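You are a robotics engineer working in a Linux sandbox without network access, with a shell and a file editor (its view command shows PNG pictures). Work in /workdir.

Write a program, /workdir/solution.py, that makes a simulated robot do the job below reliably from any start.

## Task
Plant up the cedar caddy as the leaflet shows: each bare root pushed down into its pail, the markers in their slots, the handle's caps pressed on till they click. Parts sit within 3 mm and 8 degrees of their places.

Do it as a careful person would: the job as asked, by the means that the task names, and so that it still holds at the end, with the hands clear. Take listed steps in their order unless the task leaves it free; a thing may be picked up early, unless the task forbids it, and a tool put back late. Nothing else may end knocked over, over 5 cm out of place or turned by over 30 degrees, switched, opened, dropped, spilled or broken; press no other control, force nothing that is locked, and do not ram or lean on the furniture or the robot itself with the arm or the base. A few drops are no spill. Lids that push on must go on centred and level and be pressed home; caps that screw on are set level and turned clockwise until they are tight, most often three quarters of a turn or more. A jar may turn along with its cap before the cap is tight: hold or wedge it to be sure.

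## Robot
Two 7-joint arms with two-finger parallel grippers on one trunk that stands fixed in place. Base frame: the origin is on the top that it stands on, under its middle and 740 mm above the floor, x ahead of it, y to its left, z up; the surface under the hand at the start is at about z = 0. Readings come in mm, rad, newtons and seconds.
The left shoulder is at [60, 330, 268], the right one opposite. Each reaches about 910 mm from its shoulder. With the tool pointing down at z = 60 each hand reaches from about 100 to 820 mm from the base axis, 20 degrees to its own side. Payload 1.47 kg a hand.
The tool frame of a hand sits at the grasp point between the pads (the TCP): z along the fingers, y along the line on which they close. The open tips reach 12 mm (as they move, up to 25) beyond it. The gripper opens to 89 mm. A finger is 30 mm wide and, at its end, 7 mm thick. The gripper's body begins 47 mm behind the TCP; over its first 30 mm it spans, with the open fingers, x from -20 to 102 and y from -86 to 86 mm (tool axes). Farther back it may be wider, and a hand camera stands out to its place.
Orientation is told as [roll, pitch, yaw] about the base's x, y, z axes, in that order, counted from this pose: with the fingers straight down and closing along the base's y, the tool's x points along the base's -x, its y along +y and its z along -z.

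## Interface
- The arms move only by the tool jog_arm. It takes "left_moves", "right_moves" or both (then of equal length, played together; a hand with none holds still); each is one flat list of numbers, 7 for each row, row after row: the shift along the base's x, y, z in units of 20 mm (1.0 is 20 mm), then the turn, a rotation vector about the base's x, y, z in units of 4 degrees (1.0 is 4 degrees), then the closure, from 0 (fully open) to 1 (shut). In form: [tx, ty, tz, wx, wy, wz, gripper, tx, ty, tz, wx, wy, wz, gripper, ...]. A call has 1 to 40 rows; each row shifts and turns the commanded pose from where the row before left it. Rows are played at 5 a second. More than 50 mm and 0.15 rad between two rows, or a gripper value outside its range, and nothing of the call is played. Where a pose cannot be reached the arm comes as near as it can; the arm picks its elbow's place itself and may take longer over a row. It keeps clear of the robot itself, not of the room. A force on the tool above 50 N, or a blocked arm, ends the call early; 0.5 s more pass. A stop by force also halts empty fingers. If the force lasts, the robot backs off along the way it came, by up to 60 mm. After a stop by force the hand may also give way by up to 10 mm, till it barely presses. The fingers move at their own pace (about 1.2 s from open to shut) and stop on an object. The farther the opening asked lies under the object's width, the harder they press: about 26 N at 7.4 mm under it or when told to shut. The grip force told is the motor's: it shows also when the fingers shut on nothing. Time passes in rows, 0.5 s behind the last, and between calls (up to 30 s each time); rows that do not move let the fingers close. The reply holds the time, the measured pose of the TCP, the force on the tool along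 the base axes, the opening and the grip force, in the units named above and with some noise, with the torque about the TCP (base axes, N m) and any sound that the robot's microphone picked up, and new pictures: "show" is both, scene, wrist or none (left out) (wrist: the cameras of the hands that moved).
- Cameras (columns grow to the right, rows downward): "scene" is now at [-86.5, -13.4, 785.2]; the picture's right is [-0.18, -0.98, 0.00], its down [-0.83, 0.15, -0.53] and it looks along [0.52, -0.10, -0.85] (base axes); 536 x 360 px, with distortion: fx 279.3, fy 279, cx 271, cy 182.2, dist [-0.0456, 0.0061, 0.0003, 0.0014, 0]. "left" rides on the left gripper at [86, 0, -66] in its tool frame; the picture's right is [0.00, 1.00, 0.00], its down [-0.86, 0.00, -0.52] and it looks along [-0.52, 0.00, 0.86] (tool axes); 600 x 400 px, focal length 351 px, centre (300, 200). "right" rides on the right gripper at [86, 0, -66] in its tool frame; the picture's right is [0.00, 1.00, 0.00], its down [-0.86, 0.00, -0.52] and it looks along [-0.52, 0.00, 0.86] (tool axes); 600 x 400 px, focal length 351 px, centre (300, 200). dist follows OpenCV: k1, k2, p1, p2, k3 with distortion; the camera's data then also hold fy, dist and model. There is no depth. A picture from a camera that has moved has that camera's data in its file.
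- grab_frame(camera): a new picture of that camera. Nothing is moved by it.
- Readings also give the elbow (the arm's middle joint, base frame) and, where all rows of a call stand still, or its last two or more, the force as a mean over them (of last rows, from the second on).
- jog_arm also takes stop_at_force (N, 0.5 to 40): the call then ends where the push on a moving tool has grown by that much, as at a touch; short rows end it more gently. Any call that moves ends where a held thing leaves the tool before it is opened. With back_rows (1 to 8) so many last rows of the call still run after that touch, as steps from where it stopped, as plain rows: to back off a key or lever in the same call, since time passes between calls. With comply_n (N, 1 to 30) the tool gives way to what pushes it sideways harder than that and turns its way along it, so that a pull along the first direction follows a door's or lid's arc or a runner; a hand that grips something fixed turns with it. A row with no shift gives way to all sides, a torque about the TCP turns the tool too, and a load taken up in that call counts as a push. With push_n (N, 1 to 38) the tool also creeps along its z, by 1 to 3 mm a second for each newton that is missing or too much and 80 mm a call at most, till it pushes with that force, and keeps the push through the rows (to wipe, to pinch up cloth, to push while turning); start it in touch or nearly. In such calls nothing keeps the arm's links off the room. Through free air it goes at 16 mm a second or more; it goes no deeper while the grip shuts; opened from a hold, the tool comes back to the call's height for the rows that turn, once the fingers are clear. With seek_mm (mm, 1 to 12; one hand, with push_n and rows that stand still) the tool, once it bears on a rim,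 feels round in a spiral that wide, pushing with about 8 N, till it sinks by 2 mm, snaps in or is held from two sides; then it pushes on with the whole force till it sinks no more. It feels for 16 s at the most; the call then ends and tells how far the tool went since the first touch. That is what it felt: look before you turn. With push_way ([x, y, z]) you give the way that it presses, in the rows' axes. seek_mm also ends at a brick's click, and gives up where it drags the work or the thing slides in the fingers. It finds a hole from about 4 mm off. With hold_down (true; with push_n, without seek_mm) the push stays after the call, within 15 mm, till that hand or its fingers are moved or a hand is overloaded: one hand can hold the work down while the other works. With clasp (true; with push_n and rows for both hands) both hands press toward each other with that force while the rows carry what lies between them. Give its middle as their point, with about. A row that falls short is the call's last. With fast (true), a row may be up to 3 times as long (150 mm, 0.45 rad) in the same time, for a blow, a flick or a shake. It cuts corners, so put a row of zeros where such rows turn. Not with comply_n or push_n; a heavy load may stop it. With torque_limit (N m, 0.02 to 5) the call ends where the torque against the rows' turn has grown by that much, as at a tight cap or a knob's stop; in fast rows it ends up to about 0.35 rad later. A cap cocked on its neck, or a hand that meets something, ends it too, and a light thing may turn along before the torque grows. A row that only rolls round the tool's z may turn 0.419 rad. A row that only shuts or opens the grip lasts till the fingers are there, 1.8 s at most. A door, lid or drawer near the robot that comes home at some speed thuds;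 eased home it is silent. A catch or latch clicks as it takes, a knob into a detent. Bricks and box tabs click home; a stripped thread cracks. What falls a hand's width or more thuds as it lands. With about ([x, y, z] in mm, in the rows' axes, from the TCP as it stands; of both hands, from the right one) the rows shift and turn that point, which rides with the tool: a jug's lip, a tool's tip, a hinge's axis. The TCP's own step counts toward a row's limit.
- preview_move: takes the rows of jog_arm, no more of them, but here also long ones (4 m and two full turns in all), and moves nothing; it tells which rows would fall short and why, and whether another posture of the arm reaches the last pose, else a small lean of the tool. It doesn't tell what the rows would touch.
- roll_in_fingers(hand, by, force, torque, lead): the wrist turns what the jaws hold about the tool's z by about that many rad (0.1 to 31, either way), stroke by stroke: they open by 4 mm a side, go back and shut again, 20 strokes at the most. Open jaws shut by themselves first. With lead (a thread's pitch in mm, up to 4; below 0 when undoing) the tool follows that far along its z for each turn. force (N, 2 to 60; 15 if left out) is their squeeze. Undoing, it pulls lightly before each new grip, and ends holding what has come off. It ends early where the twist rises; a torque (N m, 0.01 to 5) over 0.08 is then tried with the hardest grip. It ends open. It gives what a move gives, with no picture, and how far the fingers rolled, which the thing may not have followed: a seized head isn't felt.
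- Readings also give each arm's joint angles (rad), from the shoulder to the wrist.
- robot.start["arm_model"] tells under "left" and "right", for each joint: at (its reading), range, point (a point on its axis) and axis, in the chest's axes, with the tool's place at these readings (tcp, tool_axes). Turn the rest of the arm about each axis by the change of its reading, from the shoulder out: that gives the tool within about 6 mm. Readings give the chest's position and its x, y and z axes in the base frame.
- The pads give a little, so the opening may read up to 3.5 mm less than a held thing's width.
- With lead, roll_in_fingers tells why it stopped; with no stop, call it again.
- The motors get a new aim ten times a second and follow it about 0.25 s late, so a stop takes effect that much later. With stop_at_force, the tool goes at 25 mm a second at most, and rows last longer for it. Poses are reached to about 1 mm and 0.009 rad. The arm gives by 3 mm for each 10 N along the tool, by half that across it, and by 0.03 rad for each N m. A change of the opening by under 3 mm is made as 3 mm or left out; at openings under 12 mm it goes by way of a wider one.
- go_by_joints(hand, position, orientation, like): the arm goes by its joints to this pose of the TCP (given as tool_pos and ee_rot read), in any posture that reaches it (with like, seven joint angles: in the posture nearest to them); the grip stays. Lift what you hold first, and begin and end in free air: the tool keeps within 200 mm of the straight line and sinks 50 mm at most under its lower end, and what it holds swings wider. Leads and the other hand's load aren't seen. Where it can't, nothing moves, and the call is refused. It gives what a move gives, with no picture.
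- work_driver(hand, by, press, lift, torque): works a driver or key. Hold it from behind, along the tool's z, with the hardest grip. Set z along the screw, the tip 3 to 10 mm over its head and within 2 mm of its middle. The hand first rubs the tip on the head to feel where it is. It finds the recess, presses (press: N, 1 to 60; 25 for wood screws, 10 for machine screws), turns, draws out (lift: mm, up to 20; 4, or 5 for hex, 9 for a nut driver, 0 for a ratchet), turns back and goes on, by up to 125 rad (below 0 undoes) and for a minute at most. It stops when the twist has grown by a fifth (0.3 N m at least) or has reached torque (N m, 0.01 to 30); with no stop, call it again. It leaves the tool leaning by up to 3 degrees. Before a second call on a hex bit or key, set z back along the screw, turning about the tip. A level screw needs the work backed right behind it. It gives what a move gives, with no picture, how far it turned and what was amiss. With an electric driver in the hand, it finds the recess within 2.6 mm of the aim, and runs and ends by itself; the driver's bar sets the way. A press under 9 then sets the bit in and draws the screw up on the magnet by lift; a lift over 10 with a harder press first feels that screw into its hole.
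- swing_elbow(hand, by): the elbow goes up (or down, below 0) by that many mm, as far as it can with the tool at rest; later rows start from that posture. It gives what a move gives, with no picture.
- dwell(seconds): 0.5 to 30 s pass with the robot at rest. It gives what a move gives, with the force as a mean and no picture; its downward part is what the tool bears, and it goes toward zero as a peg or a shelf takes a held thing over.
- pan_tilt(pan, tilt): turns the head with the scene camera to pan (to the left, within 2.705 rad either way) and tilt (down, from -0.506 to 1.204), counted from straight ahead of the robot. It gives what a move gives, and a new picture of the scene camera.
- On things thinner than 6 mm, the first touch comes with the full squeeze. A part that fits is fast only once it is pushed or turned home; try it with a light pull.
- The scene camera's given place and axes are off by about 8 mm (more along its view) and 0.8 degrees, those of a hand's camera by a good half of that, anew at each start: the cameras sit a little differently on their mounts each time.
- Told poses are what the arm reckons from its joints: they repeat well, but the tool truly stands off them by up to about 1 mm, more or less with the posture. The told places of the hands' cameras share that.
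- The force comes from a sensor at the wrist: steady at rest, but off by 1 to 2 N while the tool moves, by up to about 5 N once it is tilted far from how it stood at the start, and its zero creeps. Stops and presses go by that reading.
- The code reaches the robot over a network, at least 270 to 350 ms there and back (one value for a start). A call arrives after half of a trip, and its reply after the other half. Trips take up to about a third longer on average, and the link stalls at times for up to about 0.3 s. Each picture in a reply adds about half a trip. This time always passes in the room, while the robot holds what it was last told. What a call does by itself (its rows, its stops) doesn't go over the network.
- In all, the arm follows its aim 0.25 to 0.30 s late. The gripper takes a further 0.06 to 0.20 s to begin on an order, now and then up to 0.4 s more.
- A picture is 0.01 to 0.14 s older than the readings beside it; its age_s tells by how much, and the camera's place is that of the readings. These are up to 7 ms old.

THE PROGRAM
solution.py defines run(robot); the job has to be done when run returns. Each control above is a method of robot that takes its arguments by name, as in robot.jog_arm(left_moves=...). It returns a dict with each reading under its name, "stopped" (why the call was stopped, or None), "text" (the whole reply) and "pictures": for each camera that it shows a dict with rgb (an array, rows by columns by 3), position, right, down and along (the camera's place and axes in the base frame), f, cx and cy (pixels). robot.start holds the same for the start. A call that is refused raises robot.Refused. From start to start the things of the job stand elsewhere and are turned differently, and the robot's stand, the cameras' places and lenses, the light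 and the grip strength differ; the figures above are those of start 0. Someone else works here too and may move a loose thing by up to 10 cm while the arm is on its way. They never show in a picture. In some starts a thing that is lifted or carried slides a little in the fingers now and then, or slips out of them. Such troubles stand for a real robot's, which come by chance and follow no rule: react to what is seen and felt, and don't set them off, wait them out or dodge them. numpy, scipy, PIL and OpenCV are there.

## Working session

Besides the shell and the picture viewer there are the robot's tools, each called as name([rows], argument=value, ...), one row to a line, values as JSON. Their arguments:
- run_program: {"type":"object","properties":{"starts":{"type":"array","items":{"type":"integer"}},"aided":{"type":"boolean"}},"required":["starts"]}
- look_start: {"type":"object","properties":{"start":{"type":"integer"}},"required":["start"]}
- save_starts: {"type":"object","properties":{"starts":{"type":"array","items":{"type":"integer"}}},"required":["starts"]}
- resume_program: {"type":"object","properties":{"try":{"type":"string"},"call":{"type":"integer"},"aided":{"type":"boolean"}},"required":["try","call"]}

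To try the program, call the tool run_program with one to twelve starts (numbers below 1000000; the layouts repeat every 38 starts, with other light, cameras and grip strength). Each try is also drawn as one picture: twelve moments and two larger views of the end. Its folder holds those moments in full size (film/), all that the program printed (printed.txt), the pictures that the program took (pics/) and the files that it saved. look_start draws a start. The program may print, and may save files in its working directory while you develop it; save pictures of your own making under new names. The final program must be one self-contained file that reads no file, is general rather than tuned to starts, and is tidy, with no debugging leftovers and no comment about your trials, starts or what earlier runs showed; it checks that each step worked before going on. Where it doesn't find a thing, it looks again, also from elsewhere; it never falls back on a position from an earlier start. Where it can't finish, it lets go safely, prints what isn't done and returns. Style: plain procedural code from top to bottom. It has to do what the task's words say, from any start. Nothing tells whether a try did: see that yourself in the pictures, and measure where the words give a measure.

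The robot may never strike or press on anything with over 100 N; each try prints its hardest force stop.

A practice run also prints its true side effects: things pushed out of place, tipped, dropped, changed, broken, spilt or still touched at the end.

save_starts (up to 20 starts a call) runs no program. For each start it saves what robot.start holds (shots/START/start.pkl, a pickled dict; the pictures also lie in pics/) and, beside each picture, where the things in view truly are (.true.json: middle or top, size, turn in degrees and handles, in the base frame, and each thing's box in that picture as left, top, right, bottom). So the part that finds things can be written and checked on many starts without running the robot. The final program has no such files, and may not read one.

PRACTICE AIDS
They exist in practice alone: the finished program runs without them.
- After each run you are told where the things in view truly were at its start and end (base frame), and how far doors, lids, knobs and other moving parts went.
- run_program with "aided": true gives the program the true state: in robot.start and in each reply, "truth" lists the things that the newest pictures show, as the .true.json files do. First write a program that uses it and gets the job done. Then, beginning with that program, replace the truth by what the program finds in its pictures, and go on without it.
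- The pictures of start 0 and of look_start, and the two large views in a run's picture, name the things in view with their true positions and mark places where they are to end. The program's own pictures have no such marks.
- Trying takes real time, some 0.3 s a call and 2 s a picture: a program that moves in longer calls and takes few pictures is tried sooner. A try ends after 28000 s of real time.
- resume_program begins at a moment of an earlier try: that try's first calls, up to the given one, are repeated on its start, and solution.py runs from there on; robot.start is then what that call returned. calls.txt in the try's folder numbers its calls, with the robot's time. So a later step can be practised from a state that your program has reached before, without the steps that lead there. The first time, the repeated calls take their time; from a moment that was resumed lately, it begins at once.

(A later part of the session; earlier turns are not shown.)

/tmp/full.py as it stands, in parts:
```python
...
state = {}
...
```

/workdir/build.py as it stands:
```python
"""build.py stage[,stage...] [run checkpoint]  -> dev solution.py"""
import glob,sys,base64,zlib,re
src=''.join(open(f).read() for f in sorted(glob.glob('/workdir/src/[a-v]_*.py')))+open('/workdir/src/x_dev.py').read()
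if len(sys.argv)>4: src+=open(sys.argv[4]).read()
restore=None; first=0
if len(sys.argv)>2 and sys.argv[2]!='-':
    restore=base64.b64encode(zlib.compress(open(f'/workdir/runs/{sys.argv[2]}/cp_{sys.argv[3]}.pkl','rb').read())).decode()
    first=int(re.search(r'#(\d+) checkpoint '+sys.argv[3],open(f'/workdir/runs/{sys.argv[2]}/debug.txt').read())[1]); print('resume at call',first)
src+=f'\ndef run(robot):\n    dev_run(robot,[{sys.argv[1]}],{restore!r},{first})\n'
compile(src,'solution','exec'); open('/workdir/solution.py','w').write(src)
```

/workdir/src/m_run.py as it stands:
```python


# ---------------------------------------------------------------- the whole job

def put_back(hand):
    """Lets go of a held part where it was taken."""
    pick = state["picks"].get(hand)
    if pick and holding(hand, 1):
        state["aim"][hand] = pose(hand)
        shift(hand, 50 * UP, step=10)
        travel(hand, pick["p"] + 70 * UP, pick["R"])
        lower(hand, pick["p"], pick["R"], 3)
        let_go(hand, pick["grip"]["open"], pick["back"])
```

run_program(starts=[0,8], aided=true)

```text
start 0: the program ran to its end; ended at 442 s after 230 calls; force stops 0; side effects: none; picture: runs/042_start0/film.png
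truly, at the start (base frame, mm): small green pail middle [427.0, 229.0, 33.0], turned -164.0 degrees; green marker middle [475.0, 185.0, 40.0], turned -90.0 degrees; small yellow pail middle [300.0, 130.0, 33.0], turned -90.0 degrees; yellow marker middle [475.0, 45.0, 40.0], turned -90.0 degrees; small white pail middle [378.0, 110.0, 33.0], turned -176.0 degrees; white marker middle [475.0, 255.0, 40.0], turned -90.0 degrees; small blue pail middle [325.0, 302.0, 33.0], turned -90.0 degrees; blue marker middle [475.0, 115.0, 40.0], turned -90.0 degrees; handle bar middle [250.0, -90.0, 25.0], turned -90.0 degrees; bare-root pale rosette middle [500.0, -263.0, 31.0], turned 176.0 degrees; bare-root blue rosette middle [371.0, -476.0, 31.0], turned -4.0 degrees; bare-root red rosette middle [512.0, -377.0, 17.0], turned -73.0 degrees; bare-root pink rosette middle [463.0, -475.0, 31.0], turned -54.0 degrees; wooden cap middle [259.0, -438.0, 19.0], turned 99.0 degrees; wooden cap middle [207.0, -120.0, 19.0], turned -87.0 degrees; cedar caddy middle [365.0, -90.0, 84.0], turned -90.0 degrees
truly, at the end (base frame, mm): small green pail middle [427.0, 229.0, 33.0], turned -164.0 degrees; green marker middle [475.0, 185.0, 40.0], turned -90.0 degrees; small yellow pail middle [300.0, 130.0, 33.0], turned -90.0 degrees; yellow marker middle [475.0, 45.0, 40.0], turned -90.0 degrees; small white pail middle [378.0, 110.0, 33.0], turned -176.0 degrees; white marker middle [475.0, 255.0, 40.0], turned -90.0 degrees; small blue pail middle [325.0, 302.0, 33.0], turned -90.0 degrees; blue marker middle [475.0, 115.0, 40.0], turned -90.0 degrees; handle bar middle [374.0, -89.0, 140.0], turned -90.0 degrees; bare-root pale rosette middle [500.0, -263.0, 31.0], turned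 176.0 degrees; bare-root blue rosette middle [371.0, -476.0, 31.0], turned -4.0 degrees; bare-root red rosette middle [512.0, -377.0, 17.0], turned -73.0 degrees; bare-root pink rosette middle [463.0, -475.0, 31.0], turned -54.0 degrees; wooden cap middle [375.0, 60.0, 159.0], turned 149.0 degrees; wooden cap middle [375.0, -240.0, 159.0], turned -128.0 degrees; cedar caddy middle [365.0, -90.0, 84.0], turned -90.0 degrees
done ['press_caps'] 230 calls 55 pics 523 s

start 8: the program ran to its end; ended at 478 s after 230 calls; force stops 0; side effects: none; picture: runs/042_start8/film.png
truly, at the start (base frame, mm): small green pail middle [529.0, 73.0, 33.0], turned 15.0 degrees; green marker middle [475.0, 85.0, 40.0], turned -90.0 degrees; small yellow pail middle [300.0, 30.0, 33.0], turned -90.0 degrees; yellow marker middle [475.0, -55.0, 40.0], turned -90.0 degrees; small white pail middle [390.0, 30.0, 33.0], turned -90.0 degrees; white marker middle [475.0, 155.0, 40.0], turned -90.0 degrees; small blue pail middle [343.0, 225.0, 30.0], turned -142.0 degrees; blue marker middle [475.0, 15.0, 40.0], turned -90.0 degrees; handle bar middle [178.0, -43.0, 7.0], turned -86.0 degrees; bare-root pale rosette middle [418.0, -414.0, 38.0], turned -90.0 degrees; bare-root blue rosette middle [486.0, -461.0, 31.0], turned 159.0 degrees; bare-root red rosette middle [469.0, -557.0, 17.0], turned -42.0 degrees; wooden cap middle [92.0, -245.0, 11.0], turned -76.0 degrees; wooden cap middle [275.0, -240.0, 19.0], turned -149.0 degrees; caddy leaflet middle [636.0, -190.0, 134.0], turned -90.0 degrees; cedar caddy middle [365.0, -190.0, 84.0], turned -90.0 degrees
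truly, at the end (base frame, mm): small green pail middle [529.0, 73.0, 33.0], turned 15.0 degrees; green marker middle [475.0, 85.0, 40.0], turned -90.0 degrees; small yellow pail middle [300.0, 30.0, 33.0], turned -90.0 degrees; yellow marker middle [475.0, -55.0, 40.0], turned -90.0 degrees; small white pail middle [390.0, 30.0, 33.0], turned -90.0 degrees; white marker middle [475.0, 155.0, 40.0], turned -90.0 degrees; small blue pail middle [343.0, 225.0, 30.0], turned -142.0 degrees; blue marker middle [475.0, 15.0, 40.0], turned -90.0 degrees; handle bar middle [374.0, -190.0, 140.0], turned -90.0 degrees; bare-root pale rosette middle [418.0, -414.0, 38.0], turned -90.0 degrees; bare-root blue rosette middle [486.0, -461.0, 31.0], turned 159.0 degrees; bare-root red rosette middle [469.0, -557.0, 17.0], turned -42.0 degrees; bare-root pink rosette middle [319.0, -583.0, 31.0], turned -135.0 degrees; wooden cap middle [375.0, -40.0, 159.0], turned -67.0 degrees; wooden cap middle [374.0, -340.0, 159.0], turned 155.0 degrees; cedar caddy middle [365.0, -190.0, 84.0], turned -90.0 degrees
done ['press_caps'] 230 calls 59 pics 553 s
```

```bash
cd /workdir; cut -c1-250 runs/042_start0/debug.txt; echo; cut -c1-250 runs/042_start8/debug.txt
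```

```text
#48 t120 l [364.9 -90.3 -0. ] ((pai None [377. 111.] 6.80) (pai None [427. 229.] 3.88) (pai None [299. 132.] 3.56) (pai None [324. 304.] 2.77) (ros pale [ 500. -265.] 4.16) (ros blue [ 372. -478.] 2.28) (ros red [ 501. -381.] 2.54) (ros pink [ 462. -
#48 checkpoint look_round
#58 t148 r bar bar [250.5 -90.3 32. ] [ 0.02 -0.  1. ] 0.89 (5.02 11.04 0 22 40) | F [-0.1 -0.2 0.1] gap 88.7 0.1  
#61 t157 r there 1.01 [ 0.8 -0.1 1.7] | F [ 0.1 -0.5 0. ] gap 40.0 0.1  
#67 t169 r bar in hand [59.1 1.4 21.2] [ 0.  0.28 -0.18] (0.94 0.94 0.94) | F [ 0.2 -0.2 -0.6] gap 22.0 25.7  
#75 t179 r  side views 45 -40 40 | F [-0.1 -0.3 -0.5] gap 22.0 25.6  
#75 t179 r peg [1.1 0.2 0.9] 0.69 | F [-0.1 -0.3 -0.5] gap 22.0 25.6  
#87 t200 r near end in 0 0 [[ 0.9 0.6 1. ]
 [ 0.9 0.2 12. ]] | F [ 0.  0. -0.3] gap 22.0 25.5  
#101 t224 r far end in 0 [[ 0.96 -0.28 1. ]
 [ 0.95 0.18 -1. ]] | F [ 0. -0.5 -0.4] gap 22.0 26.0  
#126 t266 r  blocked [141. 139.] [[ 0.4  0.21 0.33]
 [ 0.1 -0.01 0.97]] | F [-0.3 -0.3 0.6] gap 22.0 25.7  
#126 t266 r bar down [[ 1.1  0.8 -18. ]
 [ 0.3  0.1 -20. ]] [ 1.2 -1. -17.7] | F [-0.3 -0.3 0.6] gap 22.0 25.7  
#128 t267 r bar in hand [59.3 1.1 21.9] [-0.  0.  0.29] (0.85 0.85 0.85) | F [-0.2 -0.7 0.4] gap 22.0 25.8  
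#134 t279 r bar end [ -0.  0.5 -18.6] 0.77 ((handle bar (374.00 -90.00 140.00) 0)) | F [-0.2 -0.2 0.1] gap 40.0 0.1  
#138 t285 r bar end [ -0.  1.2 -19.1] 0.68 ((handle bar (374.00 -90.00 140.00) 0)) | F [-0.2 -0.5 0. ] gap 40.0 0.2  
#138 checkpoint fit_handle
#145 t295 r cap cap [ 207.7 -120.7  19.6] [ 0. -0. 1.] 0.86 (8.09 4.95 0 22 40) | F [-0.3 -0.4 0. ] gap 40.0 0.0  
#148 t302 r there 0.90 [-0.7 -1.2 -1.5] | F [-0.2 -0.5 0. ] gap 40.0 0.1  
#160 t322 r  side views 45 -40 40 | F [-0.1 -0.4 0.1] gap 21.7 26.1  
#160 t322 r peg [-0.28 0.72 -0.57] 0.78 6.46 | F [-0.1 -0.4 0.1] gap 21.7 26.1  
#164 t330 r  touch 0.98 | F [-0.1 -0.3 1.1] gap 21.7 26.0  stopped in row 4 (right hand): the force on the to
#170 t340 r cap on -0.32 [ 0.75 -0.09 -0.32] snap | F [-0.9 -2.  9.3] gap 21.7 25.7 snap 
#176 t350 r cap height [ 0.74 -0.22 -0.76] 0.89 ((wooden cap (259.00 -438.00 19.00) 0) (wooden cap (375.00 -240.00 159.00) 0)) | F [-0.2 -0.3 0.3] gap 35.6 0.1  
#183 t359 r cap cap [ 259.8 -437.8  20. ] [ 0. -0. 1.] 0.84 (8.53 5.60 0 22 40) | F [-0.3 -0.4 0.2] gap 35.6 0.1  
#186 t366 r there 0.93 [-1.9 0.6 -2.6] | F [ 0. -0.5 0.4] gap 39.7 0.1  
#198 t388 r  side views 45 -40 40 | F [ 0.1 -0.7 0.1] gap 21.7 26.1  
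#198 t388 r peg [0.3 0.5 1. ] 0.75 6.46 | F [ 0.1 -0.7 0.1] gap 21.7 26.1  
#200 t392 r  touch 1.08 | F [-0.3 -0.6 1.6] gap 21.7 25.9  stopped in row 4 (right hand): the force on the to
#206 t402 r cap on 0.78 [0.06 0.56 0.78] snap | F [-1.2 -1.6 9.8] gap 21.7 25.9  
#225 t434 r pressed -0.51 8.60 11.00 snapsnap | F [-0.8 -1.4 8.7] gap 0.0 19.6 snap 
#230 t442 r cap height [-0.01 -0.23 0.05] 0.84 ((wooden cap (375.00 60.00 159.00) 0) (wooden cap (375.00 -240.00 159.00) 0)) | F [ 0.1 -0.5 0.2] gap 0.0 21.0  
#230 checkpoint press_caps

#48 t126 l [ 365.5 -189.6  0. ] ((pai None [389. 32.] 6.03) (pai None [300. 32.] 4.04) (pai None [345. 231.] 3.15) (pai None [242. -68.] 0.87) (ros pale [ 421. -418.] 3.99) (ros blue [ 487. -460.] 3.71) (ros red [ 466. -565.] 1.42) (ros pink [ 317. -
#48 checkpoint look_round
#58 t155 r bar bar [179.2 -42.4 14.3] [0.04 0.  1. ] 0.94 (3.33 19.20 0 22 32) | F [-0.2 0.1 -0.1] gap 88.9 0.1  
#61 t164 r there 1.07 [-0.01 -0.44 0.28] | F [-0.4 0.1 0. ] gap 31.8 0.0  
#67 t177 r bar in hand [59.5 0.9 21.3] [-0.  -0.24 0.17] (0.99 0.99 0.99) | F [-0.4 0. -0.6] gap 22.0 27.7  
#75 t188 r  side views 45 -40 40 | F [ 0. -0.1 -0.8] gap 22.0 28.3  
#75 t188 r peg [ 0.61 -0.28 -0.4 ] 0.76 | F [ 0. -0.1 -0.8] gap 22.0 28.3  
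#88 t211 r near end in 0 0 [[-0.1 0.3 0.8]
 [ 0.1 -0.1 11.8]] | F [-0.4 -0.2 -0.6] gap 22.0 27.8  
#103 t237 r far end in 0 [[-0.2 -0.3 0.8]
 [ 1.2 -0.1 -1.2]] | F [-0.6 -0.3 -0.8] gap 22.0 27.8  
#130 t284 r  blocked [138.8 136.8] [[-0.2 -0.1 1.9]
 [-0.1 -0.  1.6]] | F [-0.7 -0.4 2.7] gap 22.0 27.7  
#130 t284 r bar down [[ 0.1 -0. -20.2]
 [ 0.9 -0.1 -22.2]] [ 0.9 -0. -19.1] | F [-0.7 -0.4 2.7] gap 22.0 27.7  
#132 t285 r bar in hand [59.4 0.8 21.6] [-0.01 0.67 -0.1 ] (0.93 0.93 0.93) | F [-0.8 -0.4 2.8] gap 22.0 28.1  
#138 t297 r bar end [ 0.4  0.5 -19. ] 0.82 ((handle bar (375.00 -190.00 140.00) 0)) | F [ 0. -0.4 -0.3] gap 39.9 0.1  
#142 t304 r bar end [ -0.1  0.7 -18.9] 0.78 ((handle bar (375.00 -190.00 140.00) 0)) | F [-0.1 -0.5 -0.2] gap 39.9 0.0  
#142 checkpoint fit_handle
#149 t314 r cap cap [ 276. -239.4  19.1] [0. 0. 1.] 0.86 (6.44 6.68 0 22 40) | F [-0.1 -0.4 -0.1] gap 39.9 0.1  
#152 t322 r there 0.85 [-0.5 -1.5 -2.1] | F [-0.5 -0.4 0.1] gap 39.9 0.1  
#164 t343 r  side views 45 -40 40 | F [-0.2 -0.5 -0.2] gap 21.7 27.6  
#164 t343 r peg [-0.79 0.4 -0.71] 0.88 6.46 | F [-0.2 -0.5 -0.2] gap 21.7 27.6  
#166 t347 r  touch 9.68 | F [ 0.5 -0.3 0.5] gap 21.7 27.5  stopped in row 3 (right hand): the force on the to
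#167 t358 r  sought -1.12 | F [ 0.9 -1.4 -1.1] gap 21.7 28.1 snap stopped in row 4 (right hand): it sank and bears a
#167 t358 r cap on -1.12 [ 0.3 -1.3 -1.1] snap | F [ 0.9 -1.4 -1.1] gap 21.7 28.1 snap stopped in row 4 (right hand): it sank and bears a
#173 t368 r cap height [ 0.33 -0.98 -0.47] 0.87 ((wooden cap (92.00 -245.00 11.00) 0) (wooden cap (374.00 -341.00 159.00) 0)) | F [ 0. -0.5 -0.3] gap 35.3 0.1  
#182 t379 r cap cap [ 92.5 -244.8  11.5] [-0. 0. 1.] 0.88 (8.47 22.15 38 22 38) | F [-0.2 -0.3 0. ] gap 35.3 0.1  
#185 t387 r there 0.92 [-0.1 -1. -0.4] | F [0.3 0.4 0.1] gap 38.5 0.0  
#193 t408 r put down [275.2 130.4  8. ] 8.02 18.93 | F [ 0.5 0.3 -0.1] gap 37.4 0.1  
#201 t424 l cap cap [276.6 129.8 19.8] [0. 0. 1.] 0.86 (8.33 4.80 0 22 40) | F [-0.1 0.4 0.3] gap 88.9 0.1  
#204 t432 l there 0.91 [-1. -0.1 -1.6] | F [-0.4 0.6 0.3] gap 39.5 0.0  
#216 t452 l  side views 45 -40 40 | F [-0.5 0.8 0.2] gap 21.7 27.6  
#216 t452 l peg [-0.58 -0.23 -0.51] 0.75 6.46 | F [-0.5 0.8 0.2] gap 21.7 27.6  
#218 t456 l  touch 0.08 | F [-0.1 -0.4 -1.2] gap 21.7 28.0 snap stopped in row 4 (left hand): the force on the too
#224 t467 l cap on -0.02 [-0.04 -0.42 -0.02] snapsnap | F [-0.6 0.9 7. ] gap 21.7 27.7  
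#230 t478 l cap height [ 0.73 -0.15 -0.05] 0.83 ((wooden cap (375.00 -40.00 159.00) 0) (wooden cap (374.00 -340.00 159.00) 0)) | F [-0.3 0.5 0.1] gap 35.7 0.1  
#230 checkpoint press_caps
```

```bash
cd /workdir
python build.py look_round,seat_pails,plant_rosettes,set_markers,fit_handle,press_caps
```

```text
(no output)
```

run_program(starts=[8,35,3,24], aided=true)

```text
start 8: the program ran to its end; ended at 2073 s after 1108 calls; force stops 0; side effects: none; picture: runs/043_start8/film.png
truly, at the start (base frame, mm): small green pail middle [529.0, 73.0, 33.0], turned 15.0 degrees; green marker middle [475.0, 85.0, 40.0], turned -90.0 degrees; small yellow pail middle [300.0, 30.0, 33.0], turned -90.0 degrees; yellow marker middle [475.0, -55.0, 40.0], turned -90.0 degrees; small white pail middle [390.0, 30.0, 33.0], turned -90.0 degrees; white marker middle [475.0, 155.0, 40.0], turned -90.0 degrees; small blue pail middle [343.0, 225.0, 30.0], turned -142.0 degrees; blue marker middle [475.0, 15.0, 40.0], turned -90.0 degrees; handle bar middle [178.0, -43.0, 7.0], turned -86.0 degrees; bare-root pale rosette middle [418.0, -414.0, 38.0], turned -90.0 degrees; bare-root blue rosette middle [486.0, -461.0, 31.0], turned 159.0 degrees; bare-root red rosette middle [469.0, -557.0, 17.0], turned -42.0 degrees; wooden cap middle [92.0, -245.0, 11.0], turned -76.0 degrees; wooden cap middle [275.0, -240.0, 19.0], turned -149.0 degrees; caddy leaflet middle [636.0, -190.0, 134.0], turned -90.0 degrees; cedar caddy middle [365.0, -190.0, 84.0], turned -90.0 degrees
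truly, at the end (base frame, mm): small green pail middle [374.0, -87.0, 41.0], turned 97.0 degrees; green marker middle [325.0, -88.0, 48.0], turned -90.0 degrees; small yellow pail middle [375.0, -156.0, 41.0], turned -81.0 degrees; yellow marker middle [325.0, -156.0, 48.0], turned -90.0 degrees; small white pail middle [374.0, -224.0, 41.0], turned 163.0 degrees; white marker middle [326.0, -224.0, 48.0], turned -90.0 degrees; small blue pail middle [374.0, -292.0, 41.0], turned 146.0 degrees; blue marker middle [326.0, -292.0, 48.0], turned -90.0 degrees; handle bar middle [376.0, -191.0, 140.0], turned -90.0 degrees; bare-root pale rosette middle [373.0, -90.0, 62.0], turned -10.0 degrees; bare-root blue rosette middle [377.0, -156.0, 62.0], turned -161.0 degrees; bare-root red rosette middle [372.0, -224.0, 62.0], turned -136.0 degrees; bare-root pink rosette middle [375.0, -291.0, 62.0], turned -15.0 degrees; wooden cap middle [375.0, -40.0, 159.0], turned -96.0 degrees; wooden cap middle [375.0, -340.0, 159.0], turned 47.0 degrees; cedar caddy middle [365.0, -190.0, 84.0], turned -90.0 degrees
done ['press_caps'] 1108 calls 254 pics 2718 s

start 35: the program ran to its end; ended at 523 s after 296 calls; force stops 10, the hardest at 68 N; side effects: none; picture: runs/043_start35/film.png
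truly, at the start (base frame, mm): small green pail middle [529.0, 175.0, 33.0], turned 89.0 degrees; green marker middle [475.0, 185.0, 40.0], turned -90.0 degrees; small yellow pail middle [300.0, 130.0, 33.0], turned -90.0 degrees; yellow marker middle [475.0, 45.0, 40.0], turned -90.0 degrees; small white pail middle [405.0, 122.0, 33.0], turned 139.0 degrees; white marker middle [475.0, 255.0, 40.0], turned -90.0 degrees; small blue pail middle [340.0, 236.0, 33.0], turned 81.0 degrees; blue marker middle [475.0, 115.0, 40.0], turned -90.0 degrees; handle bar middle [151.0, -120.0, 7.0], turned 93.0 degrees; bare-root pale rosette middle [295.0, -491.0, 31.0], turned -17.0 degrees; bare-root blue rosette middle [404.0, -448.0, 17.0], turned 144.0 degrees; bare-root red rosette middle [509.0, -229.0, 17.0], turned -6.0 degrees; bare-root pink rosette middle [484.0, -387.0, 31.0], turned 169.0 degrees; wooden cap middle [217.0, -398.0, 19.0], turned 22.0 degrees; cedar caddy middle [365.0, -90.0, 84.0], turned -90.0 degrees; planting board middle [365.0, -90.0, 18.0], turned -90.0 degrees
truly, at the end (base frame, mm): small green pail middle [561.0, 210.0, 24.0], turned -46.0 degrees; green marker middle [475.0, 185.0, 40.0], turned -90.0 degrees; small yellow pail middle [376.0, -55.0, 41.0], turned -129.0 degrees; yellow marker middle [475.0, 45.0, 40.0], turned -90.0 degrees; small white pail middle [374.0, -123.0, 41.0], turned 159.0 degrees; white marker middle [475.0, 255.0, 40.0], turned -90.0 degrees; small blue pail middle [375.0, -191.0, 41.0], turned 21.0 degrees; blue marker middle [475.0, 115.0, 40.0], turned -90.0 degrees; handle bar middle [151.0, -120.0, 7.0], turned 93.0 degrees; bare-root pale rosette middle [295.0, -491.0, 31.0], turned -17.0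 degrees; bare-root blue rosette middle [404.0, -448.0, 17.0], turned 144.0 degrees; bare-root red rosette middle [509.0, -229.0, 17.0], turned -6.0 degrees; bare-root pink rosette middle [484.0, -387.0, 31.0], turned 169.0 degrees; wooden cap middle [217.0, -398.0, 19.0], turned 22.0 degrees; wooden cap middle [187.0, -441.0, 11.0], turned 78.0 degrees; caddy leaflet middle [634.0, -26.0, 133.0], turned -90.0 degrees
GIVEUP the pails could not all be seated
done ['look_round'] 296 calls 90 pics 518 s

start 3: the program ran to its end; ended at 1774 s after 986 calls; force stops 0; side effects: none; picture: runs/043_start3/film.png
truly, at the start (base frame, mm): small green pail middle [302.0, 321.0, 31.0], turned -170.0 degrees; green marker middle [475.0, 185.0, 40.0], turned -90.0 degrees; small yellow pail middle [323.0, 119.0, 33.0], turned 17.0 degrees; yellow marker middle [475.0, 45.0, 40.0], turned -90.0 degrees; small white pail middle [429.0, 112.0, 33.0], turned -95.0 degrees; white marker middle [475.0, 255.0, 40.0], turned -90.0 degrees; small blue pail middle [543.0, 188.0, 30.0], turned -144.0 degrees; blue marker middle [475.0, 115.0, 40.0], turned -90.0 degrees; handle bar middle [174.0, -243.0, 7.0], turned -89.0 degrees; bare-root pale rosette middle [496.0, -132.0, 31.0], turned -89.0 degrees; bare-root blue rosette middle [331.0, -398.0, 38.0], turned -90.0 degrees; bare-root red rosette middle [433.0, -473.0, 17.0], turned -70.0 degrees; bare-root pink rosette middle [324.0, -501.0, 23.0], turned -154.0 degrees; wooden cap middle [244.0, 18.0, 19.0], turned -10.0 degrees; wooden cap middle [219.0, -189.0, 19.0], turned 54.0 degrees; cedar caddy middle [365.0, -90.0, 84.0], turned -90.0 degrees
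truly, at the end (base frame, mm): small green pail middle [374.0, 13.0, 41.0], turned 169.0 degrees; green marker middle [325.0, 14.0, 48.0], turned -90.0 degrees; small yellow pail middle [374.0, -55.0, 41.0], turned 37.0 degrees; yellow marker middle [324.0, -55.0, 48.0], turned -90.0 degrees; small white pail middle [374.0, -123.0, 41.0], turned -175.0 degrees; white marker middle [325.0, -123.0, 48.0], turned -90.0 degrees; small blue pail middle [374.0, -192.0, 41.0], turned 153.0 degrees; blue marker middle [324.0, -190.0, 48.0], turned -90.0 degrees; handle bar middle [374.0, -89.0, 140.0], turned -90.0 degrees; bare-root pale rosette middle [373.0, 11.0, 62.0], turned -15.0 degrees; bare-root blue rosette middle [371.0, -56.0, 62.0], turned 52.0 degrees; bare-root red rosette middle [372.0, -125.0, 62.0], turned -88.0 degrees; bare-root pink rosette middle [375.0, -191.0, 62.0], turned 6.0 degrees; wooden cap middle [374.0, -239.0, 159.0], turned -50.0 degrees; wooden cap middle [375.0, 61.0, 159.0], turned 74.0 degrees; cedar caddy middle [364.0, -89.0, 84.0], turned -90.0 degrees
done ['press_caps'] 986 calls 205 pics 2357 s

start 24: the program ran to its end; ended at 1858 s after 1058 calls; force stops 0; side effects: none; picture: runs/043_start24/film.png
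truly, at the start (base frame, mm): small green pail middle [319.0, 303.0, 33.0], turned -106.0 degrees; green marker middle [475.0, 185.0, 40.0], turned -90.0 degrees; small yellow pail middle [280.0, 131.0, 33.0], turned 152.0 degrees; yellow marker middle [475.0, 45.0, 40.0], turned -90.0 degrees; small white pail middle [408.0, 117.0, 33.0], turned -162.0 degrees; white marker middle [475.0, 255.0, 40.0], turned -90.0 degrees; small blue pail middle [374.0, 218.0, 33.0], turned -49.0 degrees; blue marker middle [475.0, 115.0, 40.0], turned -90.0 degrees; handle bar middle [203.0, -129.0, 18.0], turned 105.0 degrees; bare-root pale rosette middle [479.0, -315.0, 31.0], turned 145.0 degrees; bare-root blue rosette middle [331.0, -398.0, 38.0], turned -90.0 degrees; bare-root red rosette middle [461.0, -460.0, 17.0], turned -77.0 degrees; bare-root pink rosette middle [324.0, -489.0, 31.0], turned -30.0 degrees; wooden cap middle [245.0, -310.0, 19.0], turned -90.0 degrees; wooden cap middle [206.0, -349.0, 19.0], turned -26.0 degrees; cedar caddy middle [365.0, -90.0, 84.0], turned -90.0 degrees
truly, at the end (base frame, mm): small green pail middle [374.0, 12.0, 41.0], turned -15.0 degrees; green marker middle [325.0, 11.0, 48.0], turned -90.0 degrees; small yellow pail middle [374.0, -57.0, 41.0], turned 154.0 degrees; yellow marker middle [325.0, -56.0, 48.0], turned -90.0 degrees; small white pail middle [374.0, -125.0, 43.0], turned -128.0 degrees; white marker middle [326.0, -125.0, 48.0], turned -90.0 degrees; small blue pail middle [376.0, -192.0, 41.0], turned -110.0 degrees; blue marker middle [325.0, -192.0, 48.0], turned -90.0 degrees; handle bar middle [199.0, -130.0, 15.0], turned 104.0 degrees; bare-root pale rosette middle [374.0, 14.0, 62.0], turned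 -164.0 degrees; bare-root blue rosette middle [376.0, -55.0, 62.0], turned -108.0 degrees; bare-root red rosette middle [373.0, -126.0, 64.0], turned -105.0 degrees; bare-root pink rosette middle [376.0, -191.0, 62.0], turned 44.0 degrees; wooden cap middle [245.0, -310.0, 19.0], turned -90.0 degrees; wooden cap middle [206.0, -349.0, 19.0], turned -26.0 degrees; cedar caddy middle [365.0, -90.0, 84.0], turned -90.0 degrees
GIVEUP a marker was not found
done ['plant_rosettes'] 1058 calls 247 pics 2424 s
```

```bash
cd /workdir; cut -c1-210 runs/043_start35/debug.txt | tail -62
```

```text
#48 t119 l [365. -89.7  0. ] ((pai None [403. 125.] 6.82) (pai None [340. 235.] 5.52) (pai None [299. 131.] 2.92) (pai None [529. 176.] 2.13) (ros pale [ 293. -489.] 1.64) (ros blue [ 403. -455.] 1.17) (ros red
#48 checkpoint look_round
#55 t134 l pail white [404.3 122.4 52.9] [-0.02 0.  1. ] 0.86 (13.74 7.57 0 54 68) | F [-0.1 -0.6 0.1] gap 88.8 0.1  
#58 t142 l there 0.78 [ 0.19 -0.69 -0.87] | F [ 0. -0.1 -0.1] gap 68.0 0.0  
#65 t158 l pail down [-0.3 0.1 2.4] 9.00 [ 0.  0. 11.4] [ 0. 0. -1.] | F [-0.2 -0.1 0.3] gap 54.0 16.2  stopped in row 6 (left hand): the force on the too
#71 t169 l seated [-0.73 0.82 0.86] | F [-0.2 -0.6 0. ] gap 68.0 0.0  
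#78 t179 l pail blue [339.6 236.1 51.3] [-0. 0. 1.] 0.82 (36.57 10.32 0 54 68) | F [-0.1 -0.3 0. ] gap 68.0 0.0  
#81 t185 l there 0.82 [-0.15 0.16 -0.57] | F [-0.1 -0.2 0.1] gap 68.0 0.1  
#88 t202 l pail down [0. 0.3 1.7] 5.39 [ 0.  0. 11.4] [ 0. 0. -1.] | F [ 0. -0.1 -1. ] gap 54.4 16.8  
#94 t213 l seated [-0.55 0.8  0.61] | F [ 0.2 -0.4 0.1] gap 68.0 0.1  
#101 t223 l pail yellow [299.8 130.1 50.6] [0. 0. 1.] 0.85 (14.47 7.35 0 54 68) | F [ 0.2 -0.2 0. ] gap 68.0 0.1  
#104 t229 l there 0.87 [0.1 0.06 0.11] | F [ 0. -0.5 0.1] gap 68.0 0.1  
#111 t245 l pail down [-0.4 -0.4 2.1] 9.00 [ 0.  0. 11.4] [ 0. 0. -1.] | F [ 0.1 -1.4 -0.6] gap 54.0 16.1  
#117 t256 l seated [0.5 1. 0.8] | F [ 0.2 -0.2 0.3] gap 68.0 0.1  
#124 t265 l pail green [528.2 175.  52.4] [-0.02 -0.  1. ] 0.79 (17.93 11.30 0 54 68) | F [-0.2 -0.4 0. ] gap 68.0 0.0  
#127 t271 l there 0.75 [ 0.2 0.2 -1.2] | F [ 0. -0.3 -0.2] gap 68.0 0.1  
#130 STOP stopped in row 4 (left hand): the held thing left the tool; the commanded pose is now the 
#148 t304 l pail green [581.3 171.  26.4] [0.99 0.02 0.14] 0.88 None | F [ 0. -0.5 -0.1] gap 47.2 0.1  
#155 t326 r pail green [580.7 175.3 26.7] [0.99 0.03 0.16] 0.81 None | F [-0.3 -0.1 0.2] gap 88.8 0.0  
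#162 t344 l pail green [581.4 173.8 26.7] [0.99 0.02 0.14] 0.78 None | F [-0.1 -0.2 0.1] gap 47.2 0.1  
#175 t363 r pail green [576.6 215.  26.2] [0.97 0.17 0.15] 0.68 None | F [-0.3 -0.2 0.2] gap 88.8 0.0  
#187 t383 l pail green [578.1 213.1 26.6] [0.98 0.17 0.14] 0.82 (4.16 11.45 -50 54 66) | F [-0.1 -0.3 0.1] gap 47.2 0.1  
#188 STOP stopped in row 9 (left hand): the force on the tool passed its limit at 65 N (the readings
#199 t397 l pail green [578.1 213.1 26.5] [0.97 0.18 0.14] 0.82 (4.07 11.66 -50 54 66) | F [-0.2 -0.3 -0.1] gap 66.0 0.0  
#200 STOP stopped in row 9 (left hand): the force on the tool passed its limit at 50 N (the readings
#211 t412 l pail green [578.2 213.2 26.4] [0.98 0.17 0.14] 0.82 (3.97 11.91 -50 54 66) | F [-0.1 -0.7 -0.1] gap 66.0 0.2  
#212 STOP stopped in row 10 (left hand): the force on the tool passed its limit at 67 N (the reading
#223 t427 l pail green [578.2 213.2 26.5] [0.98 0.17 0.13] 0.82 (4.00 11.86 -50 54 66) | F [ 0.1 -0.4 0.1] gap 66.0 0.1  
#224 STOP stopped in row 9 (left hand): the force on the tool passed its limit at 63 N (the readings
#235 t442 l pail green [578.1 213.1 26.5] [0.97 0.18 0.14] 0.81 (4.11 11.58 -50 54 66) | F [ 0. -0.4 0.2] gap 66.0 0.1  
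#236 STOP stopped in row 10 (left hand): the force on the tool passed its limit at 63 N (the reading
#247 t457 l pail green [578.1 213.1 26.4] [0.98 0.17 0.14] 0.82 (3.94 12.01 -50 54 66) | F [ 0. -0.6 0.4] gap 66.0 0.1  
#248 STOP stopped in row 10 (left hand): the force on the tool passed its limit at 54 N (the reading
#259 t472 l pail green [578.1 213.1 26.7] [0.98 0.17 0.14] 0.82 (4.28 11.19 -50 54 66) | F [-0.4 -0.1 0.2] gap 66.0 0.0  
#260 STOP stopped in row 10 (left hand): the force on the tool passed its limit at 55 N (the reading
#271 t486 l pail green [578.2 213.1 26.5] [0.98 0.17 0.14] 0.82 (4.05 11.73 -50 54 66) | F [-0.3 -0.5 0.2] gap 66.0 0.2  
#272 STOP stopped in row 10 (left hand): the force on the tool passed its limit at 65 N (the reading
#283 t501 l pail green [578.1 213.1 26.5] [0.98 0.17 0.14] 0.81 (4.07 11.67 -50 54 66) | F [ 0. -0.3 -0.3] gap 66.0 0.1  
#284 STOP stopped in row 10 (left hand): the force on the tool passed its limit at 63 N (the reading
#295 t516 l pail green [578.1 213.2 26.3] [0.98 0.17 0.14] 0.82 (3.78 12.42 -50 54 66) | F [-0.1 -0.3 0.1] gap 66.0 0.1  
#296 STOP stopped in row 12 (left hand): the force on the tool passed its limit at 68 N (the reading
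GIVEUP the pails could not all be seated
```

```bash
cd /workdir; grep -v "squeeze\|offset\|side views" runs/043_start24/debug.txt | cut -c1-200 | sed 's/| F.*gap/| g/' | tail -130
```

```text
#48 t120 l [365.2 -90.2  0. ] ((pai None [405. 118.] 7.18) (pai None [374. 218.] 4.06) (pai None [279. 131.] 3.13) (pai None [318. 303.] 2.55) (ros pale [ 479. -319.] 4.20) (ros blue [ 326. -403.] 3.4
#48 checkpoint look_round
#55 t136 l pail white [407.5 117.  52.2] [-0.02 0.01 1. ] 0.87 (10.73 8.43 0 54 68) | g 88.7 0.0  
#58 t144 l there 0.81 [ 0.35 0.06 -0.44] | g 68.0 0.1  
#65 t160 l pail down [-0.1 0.2 2.6] 9.00 [ 0.  0. 11.4] [ 0. 0. -1.] | g 54.4 20.8  stopped in row 6 (left hand): the force on the too
#71 t171 l seated [-1. -0.5 0.7] | g 68.0 0.1  
#78 t182 l pail blue [373.6 217.5 50.6] [-0.01 -0.01 1. ] 0.84 (35.71 10.33 0 54 68) | g 68.0 0.0  
#81 t188 l there 0.87 [0.48 0.33 0.29] | g 68.0 0.0  
#88 t205 l pail down [0.3 0.2 1.1] 5.39 [ 0.  0. 11.4] [ 0. 0. -1.] | g 54.4 24.3  
#94 t216 l seated [0.54 0.02 0.43] | g 68.0 0.0  
#101 t227 l pail yellow [279.5 130.4 50.4] [-0.  -0.01 1. ] 0.86 (17.97 7.35 0 54 68) | g 68.0 0.0  
#104 t234 l there 0.90 [ 0.45 0.72 -0.48] | g 68.0 0.0  
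#113 t254 l pail down [0.4 0.7 1.3] 9.00 [ 0.  0. 11.4] [ 0. 0. -1.] | g 54.4 23.6  
#119 t264 l seated [-0.78 -0.36 0.53] | g 68.0 0.2  
#126 t275 l pail green [318.1 302.7 51. ] [-0.01 -0.  1. ] 0.83 (36.12 11.29 0 54 68) | g 68.0 0.1  
#129 t281 l there 0.80 [ 0.01 0.27 -0.54] | g 68.0 0.1  
#136 t298 l pail down [0.43 0.43 0.76] 5.36 [ 0.  0. 11.4] [ 0. 0. -1.] | g 54.0 24.2  
#142 t309 l seated [-0.3 1.  0.6] | g 68.0 0.1  
#142 checkpoint seat_pails
#150 t324 r rosette pale [ 477.8 -317.4  45. ] [0. 0. 1.] 1.00 (3.73 22.19 -15 39.50 55.50) | g 88.7 0.0  
#153 t330 r there 0.95 | g 56.0 0.0  
#166 STOP stopped in row 2 (right hand): the held thing left the tool; the commanded pose is now the
#193 t394 r held [ 0.2 -2.3 14.1] [ 0.28 -0.  -0.96] was [ 0.  0. 15.9] [ 0.26 0.  -0.97] (0.76 0.76 0.76 0.47 0.77) 0.76 | g 38.9 1.3  
#204 t406 r hole [-0.4 1.3 0.5] slid [-0.5 -1.5] room 5.62 yaw [ -0.5  16.3 -130.1] | g 39.2 1.1  
#222 t437 r  poke [0.38 0.5 0.01] [ 0.5 -0.2 3.1] 0.20 | g 42.5 9.9  
#228 t447 r  in 4 [ 0.5 -0.1 -4.5] -0.20  | g 42.5 10.0  
#234 t457 r in pail [1.4 1.6 5. ] ((bare-root pale rosette (375.00 15.00 63.00) 0)) | g 48.1 0.1  
#247 t480 r pressed -1.11 0.40 13.91 snap | g 0.0 22.6 snap 
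#254 t492 r  lying? ([ 328. -398.  53.7] [-0.74 0.58 0.35] 0.89) 0.40 | g 0.0 22.7  
#255 t492 r rosette blue [ 330.2 -399.8  53. ] [0. 0. 1.] 1.00 (7.99 9.07 0 32.03 48.03) | g 0.0 22.7  
#258 t500 r there 0.94 | g 48.4 0.2  
#266 STOP stopped in row 2 (right hand): the held thing left the tool; the commanded pose is now the
#281 STOP stopped in row 2 (right hand): the held thing left the tool; the commanded pose is now the
#295 t563 r held [ 1.1 1.2 14.1] [ 0.03 -0.  -1. ] was [ 0.  0. 15.5] [ 0. 0. -1.] (0.80 0.80 0.83 0.52 0.43) 0.80 | g 33.1 1.8  
#306 t575 r hole [-0.8 -0.5 2. ] slid [-0.89 -0.17] room 8.77 yaw [ -0.1  1.6 -140.1] | g 33.1 1.3  
#318 t597 r  poke [ 0.06 -0.12 -0.09] [0.1 0.2 2.7] 0.00 | g 36.7 14.0  
#325 t608 r  in 7 [-0.1 0.2 -7. ] 0.00 snap | g 36.7 14.5  
#331 t618 r in pail [-0.7 -0.  1.8] ((bare-root blue rosette (376.00 -55.00 63.00) 0)) | g 42.5 0.1  
#344 t641 r pressed -0.81 1.50 19.50 snapsnap | g 0.0 22.7 snap 
#351 t652 r  lying? ([ 451. -468.  23.5] [-0.76 -0.57 0.3 ] 1.70) 78.93 | g 0.0 22.9  
#352 t652 r rosette red [ 451. -468.  23.5] [-0.76 -0.57 0.3 ] 1.70 (2.94 60.67 58 31.76 40.76) | g 0.0 22.9  
#359 t664 r rosette pink [ 323.8 -489.8  45.2] [0. 0. 1.] 1.00 (16.40 7.11 0 37.36 53.36) | g 0.0 22.9  
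#362 t670 r there 0.96 | g 53.3 0.0  
#380 STOP stopped in row 2 (right hand): the held thing left the tool; the commanded pose is now the
#423 t746 r no grip | g 23.9 0.0  
#431 t760 r  lying? ([ 282.3 -515.9  18.1] [-0.89 0.21 0.41] 1.56) 128.32 | g 52.7 0.0  
#437 t770 r  lying? ([ 281.9 -516.2  17.3] [-0.89 0.19 0.41] 1.54) 129.31 | g 52.7 0.0  
#438 t770 r rosette pink [ 281.9 -516.2  17.3] [-0.89 0.19 0.41] 1.54 (6.07 20.22 52 34.20 50.20) | g 52.7 0.0  
#444 t782 r  lying? ([ 451. -468.1  24.2] [-0.76 -0.57 0.32] 1.69) 78.57 | g 52.7 0.0  
#445 t782 r rosette red [ 451. -468.1  24.2] [-0.76 -0.57 0.32] 1.69 (3.11 59.92 58 31.58 40.58) | g 52.7 0.0  
#448 t790 r there 0.93 | g 40.9 0.1  
#500 t861 r put down [235.1 -80.5  8. ] 9.25 50.87 | g 40.9 0.1  
#506 t870 r  lying? ([230.2 -79.2 22.7] [-0.91 -0.3  0.27] 1.74) 258.27 | g 40.9 0.0  
#507 t870 r rosette red [230.2 -79.2 22.7] [-0.91 -0.3  0.27] 1.74 (5.45 20.31 52 31.82 47.82) | g 40.9 0.0  
#513 t882 r  lying? ([230.3 -79.6 22.2] [-0.91 -0.32 0.27] 1.76) 258.41 | g 40.9 0.2  
#514 t882 r rosette red [230.3 -79.6 22.2] [-0.91 -0.32 0.27] 1.76 (6.63 21.10 26 32.65 48.65) | g 40.9 0.2  
#517 t891 r there 0.85 | g 48.8 0.0  
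#539 t934 r held [-2.6 2.1 19.5] [-0.37 0.03 -0.93] was [-5.  0. 19.5] [-0.44 0.  -0.9 ] (0.75 0.75 0.75 0.40 0.53) 0.75 | g 35.6 1.4  
#550 t946 r hole [-0.5 -0.1 1.3] slid [1.3 0.7] room 7.81 yaw [  1.9 -22. -150.6] | g 36.0 1.1  
#567 t976 r  poke [ 0.21 -0.19 -0.23] [ 0.6 -0.1 2.2] -0.10 | g 38.9 9.4  
#574 t987 r  in 6 [ 0.2 0.4 -6.8] 0.00 snapsnap | g 38.9 9.1  
#580 t998 r in pail [-2.4 -0.  0. ] ((bare-root red rosette (372.00 -125.00 63.00) 0)) | g 44.8 0.0  
#592 t1018 r pressed -0.41 0.10 19.50 snapsnapsnap | g 0.0 22.4 snap 
#599 t1029 r  lying? ([ 282.1 -515.9  17.6] [-0.9  0.21 0.39] 1.52) 128.74 | g 0.0 22.5  
#600 t1029 r rosette pink [ 282.1 -515.9  17.6] [-0.9  0.21 0.39] 1.52 (6.06 20.28 52 31.93 47.93) | g 0.0 22.5  
#603 t1036 r there 0.93 | g 47.5 0.0  
#620 t1074 r held [ 1.4 2.8 19.8] [-0.82 0.06 -0.57] was [ 2.  0. 17.5] [-0.79 0.  -0.62] (0.59 0.59 0.59 0.31 0.35) 0.59 | g 35.6 1.2  
#631 t1087 r hole False slid [ 0.9 14.2] room 3.56 yaw [  5.3 -55.4 -162.8] | g 35.6 1.8  
#641 t1113 r held [ 1.1 2.8 19.6] [-0.81 0.06 -0.59] was [ 1.4 2.8 19.8] [-0.82 0.06 -0.57] (0.58 0.58 0.58 0.33 0.38) 0.58 | g 35.6 1.4  
#652 t1126 r hole False slid [-1.8 7.4] room 3.24 yaw [  5.8 -53.7 -162.8] | g 35.6 1.5  
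#662 t1151 r held [ 1.3 2.4 19.6] [-0.81 0.05 -0.59] was [ 1.1 2.8 19.6] [-0.81 0.06 -0.59] (0.62 0.62 0.62 0.32 0.46) 0.62 | g 35.6 1.2  
#673 t1164 r hole False slid [-1.9 9.1] room 3.83 yaw [  4.6 -53.7 -162.3] | g 35.6 1.6  
#678 t1175 r put down [234.9 -80.4  8. ] 11.67 5.18 | g 51.1 0.0  
#684 t1184 r  lying? ([238.3 -82.8 23. ] [-0.4 -0.85 0.33] 1.56) 253.85 | g 51.1 0.0  
#685 t1184 r rosette pink [238.3 -82.8 23. ] [-0.4 -0.85 0.33] 1.56 (6.60 18.78 52 40.61 56.61) | g 51.1 0.0  
#688 t1193 r there 0.98 | g 56.3 0.2  
#689 t1196 r not reached [-0.6 -2.3 8.4] | g 56.3 0.0  stopped in row 6 (right hand): the force on the to
#696 t1206 r  lying? ([238.3 -82.7 23.2] [-0.41 -0.85 0.33] 1.57) 253.87 | g 56.3 0.0  
#697 t1206 r rosette pink [238.3 -82.7 23.2] [-0.41 -0.85 0.33] 1.57 (6.72 18.68 52 40.60 56.60) | g 56.3 0.0  
#700 t1215 r there 0.98 | g 56.3 0.0  
#701 t1218 r not reached [-1.4 -2.  8.3] | g 56.3 0.1  stopped in row 6 (right hand): the force on the to
#708 t1228 r  lying? ([238.2 -82.7 23.8] [-0.4 -0.85 0.34] 1.57) 253.78 | g 56.3 0.0  
#709 t1228 r rosette pink [238.2 -82.7 23.8] [-0.4 -0.85 0.34] 1.57 (7.61 17.94 52 38.95 54.95) | g 56.3 0.0  
#712 t1237 r there 0.97 | g 56.3 0.1  
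#757 t1308 r held [ 1.7 2. 18.7] [-0.8 -0. -0.6] was [ 2. 0. 17.] [-0.79 0.  -0.62] (0.60 0.60 0.60 0.34 0.34) 0.60 | g 37.3 0.6  
#768 t1321 r hole False slid [-0.4 10.7] room 4.91 yaw [ -0.6 -53.1 -159.7] | g 37.3 1.9  
#778 t1346 r held [ 2.1 2.7 18.7] [-0.8  0.01 -0.6 ] was [ 1.7 2. 18.7] [-0.8 -0. -0.6] (0.60 0.60 0.60 0.31 0.38) 0.61 | g 37.3 1.5  
#789 t1359 r hole [0.34 0.72 0.37] slid [15.2 21.2] room 5.07 yaw [  1.6 -53.1 -150.9] | g 37.3 1.8  
#799 t1385 r held [ 1.9 2.2 18.6] [-0.8 -0. -0.6] was [ 2.1 2.7 18.7] [-0.8  0.01 -0.6 ] (0.63 0.63 0.63 0.31 0.39) 0.63 | g 37.3 1.3  
#810 t1397 r hole [-0.07 0.43 0.12] slid [-7.  5.2] room 5.08 yaw [ -0.4 -52.7 -159.7] | g 37.3 1.5  
#820 t1415 r  poke [ 0.07 -0.28 0.41] [0.2 0.6 1.7] -0.20 | g 40.3 10.8  
#824 t1421 r  in 3 [ 0.3 0.7 -2.8] 0.10 snapsnapsnap | g 40.3 10.6  
#830 t1432 r in pail [ 1.5 0.2 -0.3] ((bare-root pink rosette (375.00 -190.00 63.00) 0)) | g 46.4 0.3  
#844 t1457 r pressed -1.81 0.10 13.92 snapsnapsnapsnap | g 0.0 20.4 snap 
#845 checkpoint plant_rosettes
#852 t1474 l  marker fit [110.5 134.9 60.1] [ 0.04 -0.  1. ] 0.73 [ 0.2 -1. ] | g 68.0 0.0  
#853 t1474 l marker yellow [474.9 44.9 60.1] [ 0.04 -0.  1. ] 0.73 (28.58 14.66 0 3 20) | g 68.0 0.0  
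#856 t1482 l there 0.80 [ 0.36 0.31 -0.25] | g 20.3 0.0  
#868 t1501 l slot [ 0.73 0.09 -0.1 ] 3.49 | g 2.9 25.0  
#870 t1506 l  touch 1.06 | g 2.9 25.0  stopped in row 5 (left hand): the force on the too
#877 t1517 l marker in 0.86 [ 0.19 -0.54 0.86] | g 2.9 25.5  
#883 t1528 l slotted [ 0.8 -0.1 1.5] [-0.01 -0.01 1. ] 0.82 ((yellow marker (325.00 -56.00 48.00) 0)) | g 14.0 0.1  
#889 t1538 l  marker fit [110.7 205.  60.7] [0.05 0.  1. ] 0.76 [-0.44 0.34] | g 14.0 0.0  
#890 t1538 l marker blue [475. 115.  60.7] [0.05 0.  1. ] 0.76 (32.71 14.71 0 3 20) | g 14.0 0.0  
#893 t1545 l there 0.85 [-0.1 0.2 -2. ] | g 20.0 0.0  
#907 t1580 l held [-0.8 0.3 23. ] [ 0.  0.01 -1. ] was [ 0.  0. 19.4] [ 0. 0. -1.] (0.75 0.75 0.75 0.71 0.28) 0.75 | g 2.9 24.5  
#916 t1593 l slot [ 0.47 -0.18 -0.14] 4.69 | g 2.9 24.6  
#918 t1598 l  touch -1.11 | g 2.9 25.2  
#927 t1613 l marker in -1.21 [ 0.3 -0.3 -1.2] | g 2.9 24.8  
#933 t1624 l slotted [ 2.3 4.9 -6.5] [-0.06 0.03 1. ] 0.87 ((blue marker (325.00 -192.00 48.00) 0)) | g 14.0 0.1  
#939 t1634 l  marker fit [119.1 200.9 54. ] [-0.01 -0.06 1. ] 0.37 [ 0.18 -0.2 ] | g 14.0 0.0  
#939 t1634 l  marker fit [104.5 137.9 59. ] [-0.2  0.06 0.98] 0.28 [ 0.02 -0. ] | g 14.0 0.0  
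#939 t1634 l not there marker [475. 115.  60.7] | g 14.0 0.0  
#945 t1644 l  marker fit [110.5 275.  59.8] [ 0.03 -0.  1. ] 0.75 [-0.2 -0.3] | g 14.0 0.2  
#946 t1644 l marker green [474.7 185.  59.8] [ 0.03 -0.  1. ] 0.75 (31.99 14.73 0 3 20) | g 14.0 0.2  
#949 t1651 l there 0.85 [ 0.49 0.75 -0.33] | g 20.0 0.0  
#961 t1672 l slot [ 0.82 0.29 -0.34] 3.51 | g 2.9 24.8  
#963 t1677 l  touch 0.76 | g 2.9 24.6  stopped in row 5 (left hand): the force on the too
#970 t1688 l marker in 0.76 [ 0.61 -0.84 0.76] | g 2.9 25.0  
#976 t1700 l slotted [ 1.4 -0.3 1.1] [-0.01 0.  1. ] 0.84 ((green marker (325.00 11.00 48.00) 0)) | g 14.0 0.2  
#982 t1710 l  marker fit [110.8 345.2 60.4] [0.03 0.01 1. ] 0.69 [ 0.06 -0. ] | g 14.0 0.1  
#983 t1710 l marker white [474.9 255.3 60.4] [0.03 0.01 1. ] 0.69 (32.44 14.74 0 3 20) | g 14.0 0.1  
#986 t1717 l there 0.86 [0.28 0.13 0.98] | g 20.0 0.1  
#998 t1738 l slot [ 0.86 -0.25 0.12] 3.52 | g 2.9 25.3  
#1002 t1747 l  touch 0.96 | g 2.9 25.0  stopped in row 6 (left hand): the force on the too
#1010 t1760 l marker in 0.96 [ 0.74 -0.31 0.96] | g 2.9 24.9  
#1016 t1769 l slotted [ 1.9 0.9 -0.7] [-0.05 0.02 1. ] 0.89 ((white marker (326.00 -125.00 48.00) 0)) | g 14.0 0.1  
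GIVEUP a marker was not found
```

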